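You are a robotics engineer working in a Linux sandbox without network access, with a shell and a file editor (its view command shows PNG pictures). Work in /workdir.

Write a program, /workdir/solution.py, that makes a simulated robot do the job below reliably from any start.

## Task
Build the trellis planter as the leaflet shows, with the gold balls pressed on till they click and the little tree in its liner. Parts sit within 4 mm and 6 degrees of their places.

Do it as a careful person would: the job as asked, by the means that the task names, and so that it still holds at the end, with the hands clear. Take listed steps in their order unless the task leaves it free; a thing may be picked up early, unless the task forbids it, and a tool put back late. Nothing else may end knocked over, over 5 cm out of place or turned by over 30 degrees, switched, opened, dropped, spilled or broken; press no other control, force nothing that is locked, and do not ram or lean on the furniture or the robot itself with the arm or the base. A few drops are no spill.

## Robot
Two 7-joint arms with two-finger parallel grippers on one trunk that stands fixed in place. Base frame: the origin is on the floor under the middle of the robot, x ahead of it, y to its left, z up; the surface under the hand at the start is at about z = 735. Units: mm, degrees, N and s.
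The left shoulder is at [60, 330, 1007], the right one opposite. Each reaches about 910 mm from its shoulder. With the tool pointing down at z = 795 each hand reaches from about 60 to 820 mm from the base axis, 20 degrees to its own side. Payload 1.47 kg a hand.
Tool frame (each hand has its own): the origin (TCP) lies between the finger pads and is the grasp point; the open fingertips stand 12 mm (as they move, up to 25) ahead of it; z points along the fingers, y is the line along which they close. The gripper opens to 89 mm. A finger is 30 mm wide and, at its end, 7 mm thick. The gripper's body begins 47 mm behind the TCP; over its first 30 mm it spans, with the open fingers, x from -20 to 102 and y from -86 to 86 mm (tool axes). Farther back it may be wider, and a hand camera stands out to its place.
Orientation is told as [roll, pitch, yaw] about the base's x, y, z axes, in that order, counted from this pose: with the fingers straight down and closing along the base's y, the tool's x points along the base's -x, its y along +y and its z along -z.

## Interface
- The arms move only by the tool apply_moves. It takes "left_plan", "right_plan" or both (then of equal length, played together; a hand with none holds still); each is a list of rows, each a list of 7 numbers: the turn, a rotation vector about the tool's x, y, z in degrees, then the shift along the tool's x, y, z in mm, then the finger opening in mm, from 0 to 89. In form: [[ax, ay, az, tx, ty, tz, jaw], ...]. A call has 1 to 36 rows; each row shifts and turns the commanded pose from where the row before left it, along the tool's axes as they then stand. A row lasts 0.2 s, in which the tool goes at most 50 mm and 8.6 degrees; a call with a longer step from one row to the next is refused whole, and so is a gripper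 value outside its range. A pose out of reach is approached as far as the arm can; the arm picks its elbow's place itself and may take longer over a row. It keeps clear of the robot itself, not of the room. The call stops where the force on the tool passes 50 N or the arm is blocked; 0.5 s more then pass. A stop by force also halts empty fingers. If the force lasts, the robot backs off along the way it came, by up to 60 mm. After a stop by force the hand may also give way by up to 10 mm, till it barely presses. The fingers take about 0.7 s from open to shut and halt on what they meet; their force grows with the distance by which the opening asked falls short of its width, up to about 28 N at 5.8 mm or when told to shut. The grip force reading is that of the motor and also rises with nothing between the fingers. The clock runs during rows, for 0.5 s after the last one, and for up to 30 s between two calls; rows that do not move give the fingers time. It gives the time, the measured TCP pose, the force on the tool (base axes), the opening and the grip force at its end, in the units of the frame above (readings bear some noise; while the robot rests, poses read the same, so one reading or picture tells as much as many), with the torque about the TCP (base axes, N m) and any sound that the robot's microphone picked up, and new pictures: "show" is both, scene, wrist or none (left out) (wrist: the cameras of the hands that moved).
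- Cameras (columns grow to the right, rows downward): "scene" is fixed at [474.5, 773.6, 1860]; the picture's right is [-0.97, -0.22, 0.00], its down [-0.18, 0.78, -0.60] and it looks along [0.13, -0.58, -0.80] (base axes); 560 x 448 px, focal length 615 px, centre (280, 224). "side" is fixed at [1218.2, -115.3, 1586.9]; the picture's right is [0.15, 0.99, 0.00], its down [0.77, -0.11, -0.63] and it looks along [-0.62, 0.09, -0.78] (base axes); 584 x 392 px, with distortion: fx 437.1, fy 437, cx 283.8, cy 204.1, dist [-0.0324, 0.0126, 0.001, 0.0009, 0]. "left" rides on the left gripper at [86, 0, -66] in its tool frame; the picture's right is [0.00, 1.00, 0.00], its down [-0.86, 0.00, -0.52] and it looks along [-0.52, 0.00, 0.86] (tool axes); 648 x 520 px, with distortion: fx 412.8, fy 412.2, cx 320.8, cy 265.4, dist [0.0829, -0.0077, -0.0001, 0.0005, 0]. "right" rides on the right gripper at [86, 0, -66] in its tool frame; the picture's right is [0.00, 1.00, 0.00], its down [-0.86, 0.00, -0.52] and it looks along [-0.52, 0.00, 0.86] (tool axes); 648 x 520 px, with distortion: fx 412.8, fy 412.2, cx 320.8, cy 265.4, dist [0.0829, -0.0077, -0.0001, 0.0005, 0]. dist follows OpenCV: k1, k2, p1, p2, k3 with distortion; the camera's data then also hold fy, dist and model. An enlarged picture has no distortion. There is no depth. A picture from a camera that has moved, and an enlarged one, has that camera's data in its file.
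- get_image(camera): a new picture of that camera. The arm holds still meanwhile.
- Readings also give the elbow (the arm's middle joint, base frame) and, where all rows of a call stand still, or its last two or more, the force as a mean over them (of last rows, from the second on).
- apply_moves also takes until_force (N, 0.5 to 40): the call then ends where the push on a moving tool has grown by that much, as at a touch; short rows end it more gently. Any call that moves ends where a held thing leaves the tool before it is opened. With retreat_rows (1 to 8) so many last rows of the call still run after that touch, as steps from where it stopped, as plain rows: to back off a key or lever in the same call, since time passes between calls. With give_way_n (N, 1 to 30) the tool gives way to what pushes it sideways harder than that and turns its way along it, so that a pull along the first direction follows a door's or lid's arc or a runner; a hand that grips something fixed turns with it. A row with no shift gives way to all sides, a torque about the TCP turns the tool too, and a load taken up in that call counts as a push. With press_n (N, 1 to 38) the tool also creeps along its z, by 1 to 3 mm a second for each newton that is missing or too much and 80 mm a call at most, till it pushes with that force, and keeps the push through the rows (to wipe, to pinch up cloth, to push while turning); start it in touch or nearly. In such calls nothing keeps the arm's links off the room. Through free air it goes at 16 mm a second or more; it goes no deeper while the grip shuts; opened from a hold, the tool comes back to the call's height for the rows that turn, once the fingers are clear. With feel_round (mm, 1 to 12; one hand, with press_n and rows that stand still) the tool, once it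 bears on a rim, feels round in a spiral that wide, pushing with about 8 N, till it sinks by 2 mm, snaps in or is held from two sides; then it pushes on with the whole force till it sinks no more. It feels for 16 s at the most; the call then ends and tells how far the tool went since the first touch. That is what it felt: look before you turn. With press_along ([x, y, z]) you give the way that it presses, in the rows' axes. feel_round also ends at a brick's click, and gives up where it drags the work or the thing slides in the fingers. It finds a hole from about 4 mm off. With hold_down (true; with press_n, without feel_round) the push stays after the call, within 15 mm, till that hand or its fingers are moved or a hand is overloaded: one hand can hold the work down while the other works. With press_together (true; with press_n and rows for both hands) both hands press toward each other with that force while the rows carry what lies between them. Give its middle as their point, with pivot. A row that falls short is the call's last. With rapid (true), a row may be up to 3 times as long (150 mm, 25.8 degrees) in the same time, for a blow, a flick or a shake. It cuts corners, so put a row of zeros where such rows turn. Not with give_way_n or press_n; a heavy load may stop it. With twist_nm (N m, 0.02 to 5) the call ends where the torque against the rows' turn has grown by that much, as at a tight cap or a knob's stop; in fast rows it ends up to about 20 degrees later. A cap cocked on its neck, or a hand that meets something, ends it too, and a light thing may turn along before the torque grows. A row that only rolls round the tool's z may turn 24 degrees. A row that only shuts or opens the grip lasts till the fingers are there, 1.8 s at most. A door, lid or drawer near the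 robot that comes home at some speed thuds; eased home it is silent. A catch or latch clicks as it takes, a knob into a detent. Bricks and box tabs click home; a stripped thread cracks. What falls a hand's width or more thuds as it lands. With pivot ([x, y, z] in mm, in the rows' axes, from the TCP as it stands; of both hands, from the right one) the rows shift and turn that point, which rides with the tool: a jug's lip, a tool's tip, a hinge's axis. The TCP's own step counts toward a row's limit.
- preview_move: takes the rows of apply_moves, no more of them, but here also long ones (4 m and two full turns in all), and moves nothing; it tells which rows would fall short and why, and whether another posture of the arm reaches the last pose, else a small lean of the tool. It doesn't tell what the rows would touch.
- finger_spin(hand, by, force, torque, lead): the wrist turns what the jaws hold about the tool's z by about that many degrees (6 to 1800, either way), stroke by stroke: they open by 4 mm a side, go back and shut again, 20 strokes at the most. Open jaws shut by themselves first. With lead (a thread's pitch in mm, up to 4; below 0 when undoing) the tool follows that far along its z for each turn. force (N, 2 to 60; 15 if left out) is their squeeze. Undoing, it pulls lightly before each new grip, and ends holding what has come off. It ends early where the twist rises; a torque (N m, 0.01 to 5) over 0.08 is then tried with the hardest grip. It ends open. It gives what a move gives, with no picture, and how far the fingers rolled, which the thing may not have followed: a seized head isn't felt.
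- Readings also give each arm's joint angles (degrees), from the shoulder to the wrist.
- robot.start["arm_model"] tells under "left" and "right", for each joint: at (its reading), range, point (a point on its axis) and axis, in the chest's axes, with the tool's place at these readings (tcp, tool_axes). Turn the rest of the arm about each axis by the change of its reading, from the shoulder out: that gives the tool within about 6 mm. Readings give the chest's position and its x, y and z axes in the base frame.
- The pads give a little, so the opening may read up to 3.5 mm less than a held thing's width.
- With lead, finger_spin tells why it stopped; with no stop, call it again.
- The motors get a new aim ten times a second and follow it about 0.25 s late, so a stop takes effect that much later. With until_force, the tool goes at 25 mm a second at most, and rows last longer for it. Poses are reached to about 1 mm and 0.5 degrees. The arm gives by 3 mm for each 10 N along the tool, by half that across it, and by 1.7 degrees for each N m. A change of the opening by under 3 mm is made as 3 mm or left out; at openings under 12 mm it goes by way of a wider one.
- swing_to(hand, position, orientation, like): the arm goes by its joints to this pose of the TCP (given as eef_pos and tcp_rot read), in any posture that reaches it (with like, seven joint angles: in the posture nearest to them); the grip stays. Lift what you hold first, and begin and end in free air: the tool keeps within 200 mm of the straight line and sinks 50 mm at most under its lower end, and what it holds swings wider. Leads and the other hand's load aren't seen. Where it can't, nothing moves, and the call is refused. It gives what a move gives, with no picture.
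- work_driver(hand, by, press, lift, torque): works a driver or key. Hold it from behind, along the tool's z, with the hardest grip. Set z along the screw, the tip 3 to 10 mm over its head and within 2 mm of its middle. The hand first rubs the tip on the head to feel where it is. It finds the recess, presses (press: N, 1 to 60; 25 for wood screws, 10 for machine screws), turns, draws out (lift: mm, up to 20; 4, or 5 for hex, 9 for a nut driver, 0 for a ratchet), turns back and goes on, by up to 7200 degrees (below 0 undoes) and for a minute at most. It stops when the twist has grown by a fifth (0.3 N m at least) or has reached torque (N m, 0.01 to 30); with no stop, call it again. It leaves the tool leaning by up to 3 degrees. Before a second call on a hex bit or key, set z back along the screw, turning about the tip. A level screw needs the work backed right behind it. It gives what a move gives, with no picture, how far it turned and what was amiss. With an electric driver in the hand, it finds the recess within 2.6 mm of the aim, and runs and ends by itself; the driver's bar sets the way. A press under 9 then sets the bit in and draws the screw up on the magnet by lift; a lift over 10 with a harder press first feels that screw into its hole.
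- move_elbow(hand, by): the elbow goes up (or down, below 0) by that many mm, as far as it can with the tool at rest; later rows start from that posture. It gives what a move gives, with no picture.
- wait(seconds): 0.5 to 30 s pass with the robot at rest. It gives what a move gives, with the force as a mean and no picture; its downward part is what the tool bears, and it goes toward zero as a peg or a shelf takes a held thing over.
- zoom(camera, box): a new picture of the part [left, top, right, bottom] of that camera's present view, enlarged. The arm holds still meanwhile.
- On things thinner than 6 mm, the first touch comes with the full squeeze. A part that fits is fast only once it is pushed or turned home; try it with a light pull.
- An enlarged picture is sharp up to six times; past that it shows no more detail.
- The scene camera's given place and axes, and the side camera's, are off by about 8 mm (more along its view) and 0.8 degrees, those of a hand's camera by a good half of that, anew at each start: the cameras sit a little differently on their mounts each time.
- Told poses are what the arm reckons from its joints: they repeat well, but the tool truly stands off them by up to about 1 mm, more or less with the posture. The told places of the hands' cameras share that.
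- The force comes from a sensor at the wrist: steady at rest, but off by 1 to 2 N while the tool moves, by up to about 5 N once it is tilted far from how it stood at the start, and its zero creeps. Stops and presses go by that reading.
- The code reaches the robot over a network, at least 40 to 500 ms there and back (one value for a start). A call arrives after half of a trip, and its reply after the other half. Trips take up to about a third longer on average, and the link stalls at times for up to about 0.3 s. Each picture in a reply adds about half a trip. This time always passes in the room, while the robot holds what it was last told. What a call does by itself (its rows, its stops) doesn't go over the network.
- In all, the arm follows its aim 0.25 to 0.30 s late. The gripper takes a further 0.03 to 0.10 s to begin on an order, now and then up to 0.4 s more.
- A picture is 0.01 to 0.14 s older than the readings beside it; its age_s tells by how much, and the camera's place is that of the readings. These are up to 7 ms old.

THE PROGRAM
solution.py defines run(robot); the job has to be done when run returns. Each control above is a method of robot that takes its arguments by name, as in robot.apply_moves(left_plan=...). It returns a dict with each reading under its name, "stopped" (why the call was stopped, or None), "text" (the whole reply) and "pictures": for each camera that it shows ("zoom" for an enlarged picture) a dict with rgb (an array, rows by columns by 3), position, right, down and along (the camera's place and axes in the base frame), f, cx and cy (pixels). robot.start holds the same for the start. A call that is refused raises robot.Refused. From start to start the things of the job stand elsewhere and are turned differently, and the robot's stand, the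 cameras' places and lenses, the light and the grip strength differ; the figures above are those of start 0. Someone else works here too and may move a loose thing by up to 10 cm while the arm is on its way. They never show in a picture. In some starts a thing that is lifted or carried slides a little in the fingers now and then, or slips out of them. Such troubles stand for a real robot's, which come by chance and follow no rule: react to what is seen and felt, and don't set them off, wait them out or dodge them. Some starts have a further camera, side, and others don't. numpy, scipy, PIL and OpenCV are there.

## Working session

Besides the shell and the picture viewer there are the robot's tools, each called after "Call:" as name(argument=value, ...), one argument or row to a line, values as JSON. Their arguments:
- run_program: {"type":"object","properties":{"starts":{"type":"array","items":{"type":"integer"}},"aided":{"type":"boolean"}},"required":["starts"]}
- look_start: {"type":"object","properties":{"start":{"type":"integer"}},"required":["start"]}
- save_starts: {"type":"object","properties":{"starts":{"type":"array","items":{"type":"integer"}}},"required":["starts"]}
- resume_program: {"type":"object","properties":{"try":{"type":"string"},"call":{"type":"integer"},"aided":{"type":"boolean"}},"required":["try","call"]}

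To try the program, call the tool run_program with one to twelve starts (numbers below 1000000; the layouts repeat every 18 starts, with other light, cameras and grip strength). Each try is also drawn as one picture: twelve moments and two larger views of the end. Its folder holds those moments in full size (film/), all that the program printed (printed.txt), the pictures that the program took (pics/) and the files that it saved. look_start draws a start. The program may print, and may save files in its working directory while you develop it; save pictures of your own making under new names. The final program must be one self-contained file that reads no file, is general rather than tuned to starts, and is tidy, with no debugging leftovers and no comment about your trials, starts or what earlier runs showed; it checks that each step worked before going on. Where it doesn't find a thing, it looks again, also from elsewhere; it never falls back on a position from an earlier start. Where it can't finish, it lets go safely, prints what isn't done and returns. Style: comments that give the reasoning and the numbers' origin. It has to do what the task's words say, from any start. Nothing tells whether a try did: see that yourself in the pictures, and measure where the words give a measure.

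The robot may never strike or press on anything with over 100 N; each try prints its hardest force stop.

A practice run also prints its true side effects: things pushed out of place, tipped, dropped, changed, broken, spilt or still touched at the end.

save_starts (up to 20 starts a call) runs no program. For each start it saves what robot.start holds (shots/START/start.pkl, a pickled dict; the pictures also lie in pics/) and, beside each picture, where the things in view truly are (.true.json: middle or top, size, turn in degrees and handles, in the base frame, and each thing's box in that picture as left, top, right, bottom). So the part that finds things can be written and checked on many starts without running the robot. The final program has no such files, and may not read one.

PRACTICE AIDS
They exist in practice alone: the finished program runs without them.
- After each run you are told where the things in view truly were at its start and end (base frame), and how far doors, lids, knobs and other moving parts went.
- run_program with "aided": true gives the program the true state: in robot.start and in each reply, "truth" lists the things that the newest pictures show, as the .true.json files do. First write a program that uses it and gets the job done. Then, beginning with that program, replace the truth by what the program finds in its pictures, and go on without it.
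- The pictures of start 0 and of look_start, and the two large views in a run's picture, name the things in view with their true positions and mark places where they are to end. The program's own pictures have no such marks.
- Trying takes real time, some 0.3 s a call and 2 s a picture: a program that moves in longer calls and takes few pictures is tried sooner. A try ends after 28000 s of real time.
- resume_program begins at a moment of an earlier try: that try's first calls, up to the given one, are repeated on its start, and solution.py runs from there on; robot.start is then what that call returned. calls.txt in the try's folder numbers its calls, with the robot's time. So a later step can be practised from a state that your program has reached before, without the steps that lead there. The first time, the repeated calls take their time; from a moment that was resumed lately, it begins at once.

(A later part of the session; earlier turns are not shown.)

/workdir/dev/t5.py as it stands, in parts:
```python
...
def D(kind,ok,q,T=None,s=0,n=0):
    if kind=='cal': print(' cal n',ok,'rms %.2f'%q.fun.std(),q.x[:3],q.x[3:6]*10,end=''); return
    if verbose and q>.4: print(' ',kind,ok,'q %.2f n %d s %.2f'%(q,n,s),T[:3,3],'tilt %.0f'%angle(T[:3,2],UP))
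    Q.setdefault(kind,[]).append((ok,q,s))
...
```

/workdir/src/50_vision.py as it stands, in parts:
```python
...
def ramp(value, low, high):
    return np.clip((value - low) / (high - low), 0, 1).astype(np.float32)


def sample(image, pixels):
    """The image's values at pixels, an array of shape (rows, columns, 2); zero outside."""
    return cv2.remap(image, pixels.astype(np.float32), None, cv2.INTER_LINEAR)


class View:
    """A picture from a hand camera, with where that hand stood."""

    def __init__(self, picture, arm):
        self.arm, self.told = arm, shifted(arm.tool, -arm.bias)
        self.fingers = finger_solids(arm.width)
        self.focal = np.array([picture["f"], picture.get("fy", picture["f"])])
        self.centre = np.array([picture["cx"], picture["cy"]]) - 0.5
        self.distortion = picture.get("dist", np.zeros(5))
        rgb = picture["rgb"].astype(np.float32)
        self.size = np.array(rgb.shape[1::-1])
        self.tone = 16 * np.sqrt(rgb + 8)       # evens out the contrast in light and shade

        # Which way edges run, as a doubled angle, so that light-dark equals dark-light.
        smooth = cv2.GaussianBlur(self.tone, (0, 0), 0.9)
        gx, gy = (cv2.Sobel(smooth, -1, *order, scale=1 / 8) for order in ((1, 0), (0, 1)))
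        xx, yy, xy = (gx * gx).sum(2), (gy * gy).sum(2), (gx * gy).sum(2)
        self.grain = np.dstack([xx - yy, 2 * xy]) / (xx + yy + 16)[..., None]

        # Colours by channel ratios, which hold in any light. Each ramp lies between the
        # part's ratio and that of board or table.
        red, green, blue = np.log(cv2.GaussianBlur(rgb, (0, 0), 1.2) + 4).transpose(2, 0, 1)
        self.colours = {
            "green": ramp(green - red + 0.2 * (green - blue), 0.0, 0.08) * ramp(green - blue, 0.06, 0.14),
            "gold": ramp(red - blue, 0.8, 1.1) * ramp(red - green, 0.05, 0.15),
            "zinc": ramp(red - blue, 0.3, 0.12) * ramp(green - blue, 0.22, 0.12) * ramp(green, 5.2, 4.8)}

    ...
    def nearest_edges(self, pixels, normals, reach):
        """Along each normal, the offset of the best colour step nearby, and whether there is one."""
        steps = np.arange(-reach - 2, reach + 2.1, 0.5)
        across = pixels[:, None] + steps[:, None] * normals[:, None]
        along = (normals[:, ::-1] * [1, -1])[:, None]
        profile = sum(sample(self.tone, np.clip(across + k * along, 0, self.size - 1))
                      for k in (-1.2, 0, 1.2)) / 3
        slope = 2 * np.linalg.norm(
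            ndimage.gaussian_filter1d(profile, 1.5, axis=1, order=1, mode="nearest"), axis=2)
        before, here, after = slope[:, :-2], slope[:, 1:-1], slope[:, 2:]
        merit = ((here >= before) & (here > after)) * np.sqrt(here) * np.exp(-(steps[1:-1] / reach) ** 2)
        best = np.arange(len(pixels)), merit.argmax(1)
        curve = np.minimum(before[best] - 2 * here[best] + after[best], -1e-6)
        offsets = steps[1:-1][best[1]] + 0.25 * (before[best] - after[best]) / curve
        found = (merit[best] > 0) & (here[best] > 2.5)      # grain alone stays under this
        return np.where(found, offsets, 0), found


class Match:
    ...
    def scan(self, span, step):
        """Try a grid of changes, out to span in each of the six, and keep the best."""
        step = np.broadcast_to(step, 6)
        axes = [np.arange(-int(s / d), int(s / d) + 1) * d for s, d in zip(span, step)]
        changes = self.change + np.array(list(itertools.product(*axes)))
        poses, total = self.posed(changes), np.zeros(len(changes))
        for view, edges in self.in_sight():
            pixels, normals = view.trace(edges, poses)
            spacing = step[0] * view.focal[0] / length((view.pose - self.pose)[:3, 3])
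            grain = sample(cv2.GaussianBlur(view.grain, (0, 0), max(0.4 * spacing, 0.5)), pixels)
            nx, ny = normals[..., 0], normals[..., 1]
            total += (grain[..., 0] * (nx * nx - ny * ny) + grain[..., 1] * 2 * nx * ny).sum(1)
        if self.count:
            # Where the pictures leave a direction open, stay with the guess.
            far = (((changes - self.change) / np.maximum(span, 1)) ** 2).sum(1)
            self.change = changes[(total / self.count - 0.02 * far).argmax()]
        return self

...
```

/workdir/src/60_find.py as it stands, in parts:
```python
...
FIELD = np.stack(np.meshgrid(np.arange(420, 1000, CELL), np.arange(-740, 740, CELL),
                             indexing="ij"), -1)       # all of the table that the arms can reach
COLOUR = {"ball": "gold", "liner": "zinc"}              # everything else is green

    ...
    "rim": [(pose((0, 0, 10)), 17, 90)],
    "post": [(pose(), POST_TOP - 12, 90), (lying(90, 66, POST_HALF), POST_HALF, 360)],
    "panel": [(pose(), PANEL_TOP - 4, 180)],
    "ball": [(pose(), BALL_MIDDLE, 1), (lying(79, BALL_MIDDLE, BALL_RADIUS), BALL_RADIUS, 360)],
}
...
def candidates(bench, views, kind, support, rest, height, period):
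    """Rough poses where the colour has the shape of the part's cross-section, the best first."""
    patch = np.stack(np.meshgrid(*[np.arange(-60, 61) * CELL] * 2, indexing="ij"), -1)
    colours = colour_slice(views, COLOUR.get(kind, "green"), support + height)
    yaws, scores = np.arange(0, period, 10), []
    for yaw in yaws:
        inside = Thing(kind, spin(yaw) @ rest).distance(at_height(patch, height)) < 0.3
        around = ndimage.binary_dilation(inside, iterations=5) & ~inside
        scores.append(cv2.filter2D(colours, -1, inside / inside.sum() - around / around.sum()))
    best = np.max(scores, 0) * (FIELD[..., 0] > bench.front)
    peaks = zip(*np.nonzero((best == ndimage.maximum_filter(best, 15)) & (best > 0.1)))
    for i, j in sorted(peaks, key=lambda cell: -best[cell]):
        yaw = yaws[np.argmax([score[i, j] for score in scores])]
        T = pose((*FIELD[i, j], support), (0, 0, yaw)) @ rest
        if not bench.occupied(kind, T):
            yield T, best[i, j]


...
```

View /workdir/dev/a.png

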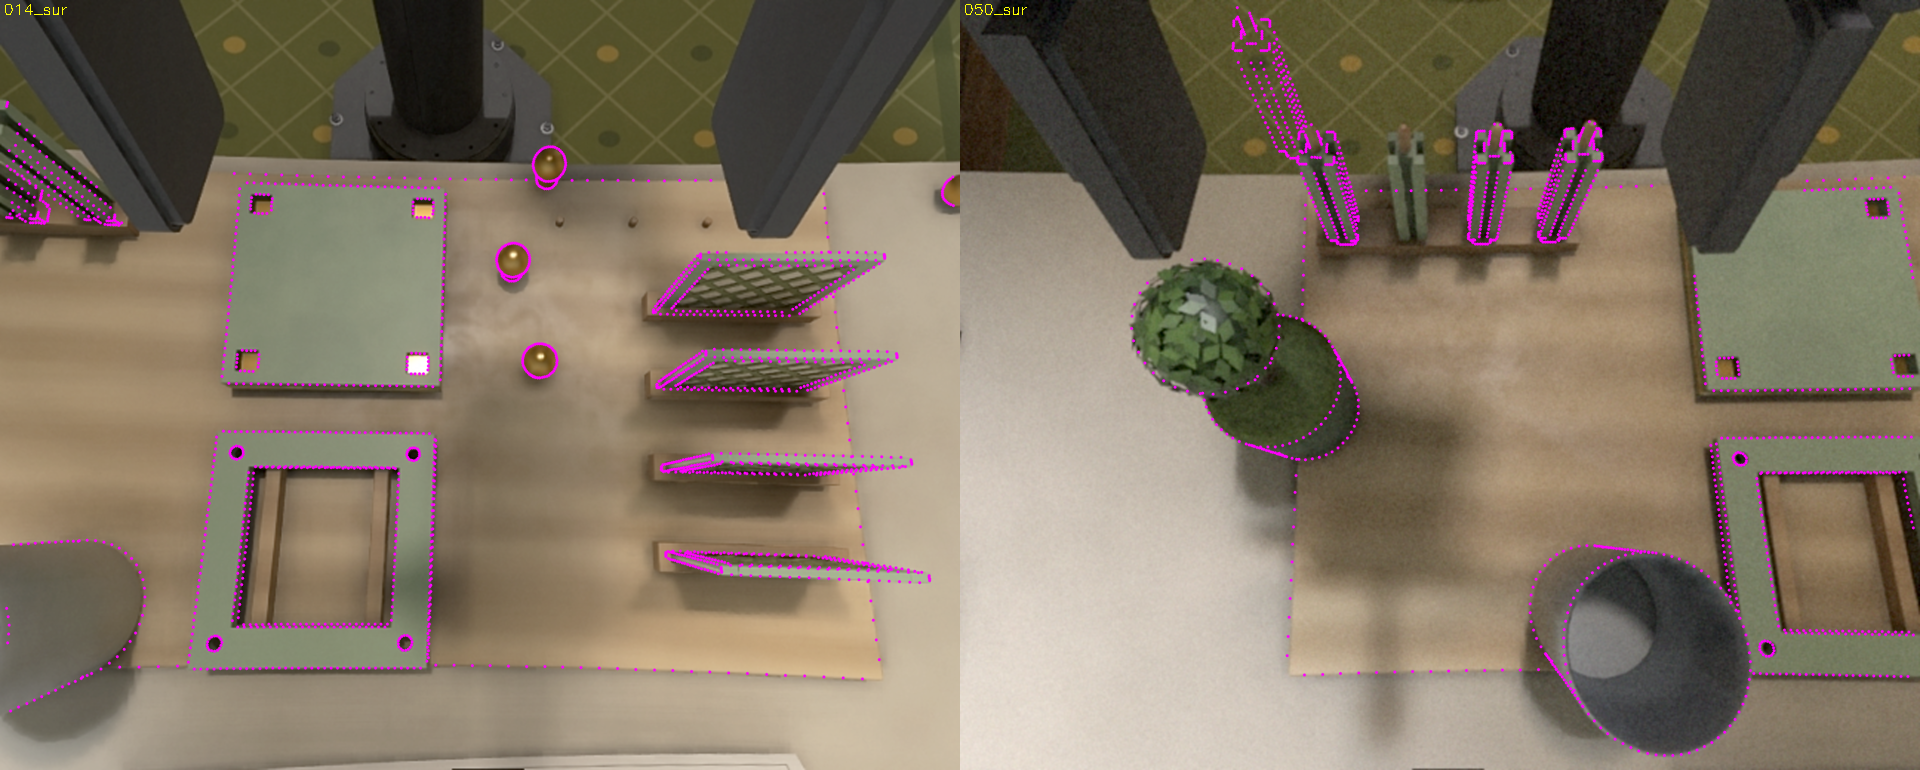

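```bash
cd /workdir && python3 - <<'E'
p='src/50_vision.py'; s=open(p).read()
s=s.replace('''        self.colours = {
            "green": ramp(green - red + 0.2 * (green - blue), 0.0, 0.08) * ramp(green - blue, 0.06, 0.14),
''','''        greenish = ramp(green - red + 0.2 * (green - blue), 0.0, 0.08) * ramp(green - blue, 0.06, 0.14)
        self.colours = {
            "green": greenish,
            "sage": greenish * ramp(red - blue, 0.55, 0.4),
''')
s=s.replace('''            grain = sample(cv2.GaussianBlur(view.grain, (0, 0), max(0.4 * spacing, 0.5)), pixels)
            nx, ny = normals[..., 0], normals[..., 1]
            total += (grain[..., 0] * (nx * nx - ny * ny) + grain[..., 1] * 2 * nx * ny).sum(1)
''','''            grain = cv2.GaussianBlur(view.grain, (0, 0), max(0.4 * spacing, 0.5))
            total += agreement(grain, pixels, normals).sum(1)
''')
s=s.replace('''class View:''','''def agreement(grain, pixels, normals):
    """1 where a strong edge runs square to the normal, -1 where it runs along it."""
    grain, nx, ny = sample(grain, pixels), normals[..., 0], normals[..., 1]
    return grain[..., 0] * (nx * nx - ny * ny) + grain[..., 1] * 2 * nx * ny


class View:''')
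s=s.replace('''        found = (merit[best] > 0) & (here[best] > 2.5)      # grain alone stays under this
''','''        found = (merit[best] > 0) & (here[best] > 2.5)      # noise alone stays under this
        found &= agreement(self.grain, (pixels + offsets[:, None] * normals)[None], normals)[0] > 0.15
''')
open(p,'w').write(s)
p='src/60_find.py'; s=open(p).read()
s=s.replace('''COLOUR = {"ball": "gold", "liner": "zinc"}              # everything else is green''','''COLOUR = {"ball": "gold", "liner": "zinc", "tree": "green"}     # the rest is painted sage''').replace('COLOUR.get(kind, "green")','COLOUR.get(kind, "sage")')
s=s.replace('''    best = np.max(scores, 0) * (FIELD[..., 0] > bench.front)
    peaks = zip(*np.nonzero((best == ndimage.maximum_filter(best, 15)) & (best > 0.1)))
''','''    best = np.max(scores, 0)
    peaks = zip(*np.nonzero((best == ndimage.maximum_filter(best, 15)) & (best > 0.1)
                            & (FIELD[..., 0] > bench.front)))
''')
a=s.index('    "post": [(pose'); b=s.index('    "panel": [('); c=s.index('    "ball": [(pose')
s=s[:a]+s[b:c]+s[a:b]+s[c:]
open(p,'w').write(s)
p='dev/t5.py'; s=open(p).read()
s=s.replace("q.x[:3],q.x[3:6]*10,end=''","q.fun[:-6].reshape(-1,16).std(1),end=''")
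open(p,'w').write(s)
E
cd dev; python3 t5.py ../runs/006_start*
```

```text
../runs/006_start1
 cal n 8 rms 0.36 [0.2 0.3 0.2 0.3 0.4 0.4 0.5 0.4] cal n 6 rms 0.31 [0.3 0.4 0.3 0.3 0.3 0.3]
 board 0.71 [-0.4  1.4 -0.8 -0.1  0.1 -0. ] bias [0.4 0.1 0.2]
  base 1 0.5 q0.72 s0.88 rej0.39;  tree 1 2.6 q0.85 s0.59 rej0.32;  liner 1 1.3 q0.71 s0.87 rej0.47;  rim 1 0.6 q0.90 s0.77 rej0.47;  panel 4 1.6 q0.71 s0.68 rej0.38;  post 4 0.9 q0.82 s0.24 rej0.40;  ball 4 1.2 q0.86 s0.72 rej0.41;t 12
../runs/006_start13
 cal n 6 rms 0.47 [0.3 0.3 0.4 0.6 0.2 0.3] cal n 6 rms 0.23 [0.1 0.3 0.1 0.3 0.2 0.2]
 board 0.66 [-0.2 -0.4 -1.   0.2  0.1 -0. ] bias [-0.6  0.4  0.4]
  base 1 1.4 q0.79 s0.81 rej0.43;  tree 1 1.9 q0.83 s0.62 rej0.25;  liner 1 1.9 q0.72 s0.87 rej0.23;  rim 1 0.3 q0.81 s0.85 rej0.45;  panel 4 1.5 q0.68 s0.74 rej0.25;  post 4 1.0 q0.77 s0.26 rej0.38;  ball 4 1.6 q0.61 s0.21 rej0.46;t 12
../runs/006_start17
 cal n 8 rms 0.48 [0.3 0.4 0.2 0.4 0.5 0.4 0.4 0.5] cal n 6 rms 0.39 [0.4 0.4 0.3 0.4 0.3 0.5]
 board 0.71 [-0.2  1.  -1.5  0.   0.2 -0.1] bias [-0.6 -0.1  0.4]
  base 1 0.6 q0.83 s0.79 rej0.44;  tree 1 3.0 q0.76 s0.78 rej0.37;  liner 1 1.7 q0.76 s0.87 rej0.48;  rim 1 1.2 q0.89 s0.80 rej0.45;  panel 4 1.7 q0.66 s0.74 rej0.38;  post 4 1.1 q0.82 s0.23 rej0.56;  ball 4 2.0 q0.72 s0.18 rej0.28;t 12
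../runs/006_start3
 cal n 6 rms 0.26 [0.2 0.2 0.2 0.3 0.1 0.1] cal n 6 rms 0.23 [0.1 0.2 0.1 0.2 0.2 0.2]
 board 0.78 [-0.2  0.8 -1.  -0.1  0.  -0.1] bias [-0.5  0.   0.3]
  base 1 0.9 q0.88 s0.91 rej0.57;  tree 1 1.7 q0.68 s0.79 rej0.33;  liner 1 1.7 q0.64 s0.84 rej0.31;  rim 1 0.5 q0.93 s0.83 rej0.46;  panel 4 1.6 q0.71 s0.71 rej0.36;  post 4 0.8 q0.79 s0.25 rej0.37;  ball 4 1.5 q0.86 s0.51 rej0.41;t 13
../runs/006_start4
 cal n 6 rms 0.35 [0.2 0.3 0.3 0.4 0.4 0.4] cal n 6 rms 0.37 [0.2 0.3 0.3 0.4 0.4 0.4]
 board 0.67 [-0.2 -1.1 -1.6  0.   0.1 -0. ] bias [-0.4  0.1 -0.4]
  base 1 0.5 q0.78 s0.89 rej0.48;  tree 1 1.5 q0.80 s0.65 rej0.33;  liner 1 1.2 q0.79 s0.82 rej0.33;  rim 1 1.1 q0.93 s0.81 rej0.45;  panel 4 0.8 q0.75 s0.74 rej0.33;  post 4 1.0 q0.75 s0.21 rej0.35;  ball 4 1.7 q0.86 s0.26 rej0.53;t 11
../runs/006_start8
 cal n 6 rms 0.81 [0.8 0.8 0.6 0.8 0.9 0.7] cal n 8 rms 0.76 [0.7 0.5 0.6 0.9 0.7 0.9 0.7 0.9]
 board 0.62 [-1.5 -2.  -1.5  0.1  0.  -0.1] bias [ 0.2  1.5 -1.4]
  base 1 0.8 q0.83 s0.87 rej0.61;  tree 1 2.2 q0.79 s0.63 rej0.32;  liner 1 1.7 q0.71 s0.91 rej0.12;  rim 1 1.1 q0.93 s0.85 rej0.50;  panel 4 1.9 q0.70 s0.75 rej0.32;  post 4 2.3 q0.70 s0.28 rej0.31;  ball 4 2.9 q0.71 s0.25 rej0.39;t 11
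```

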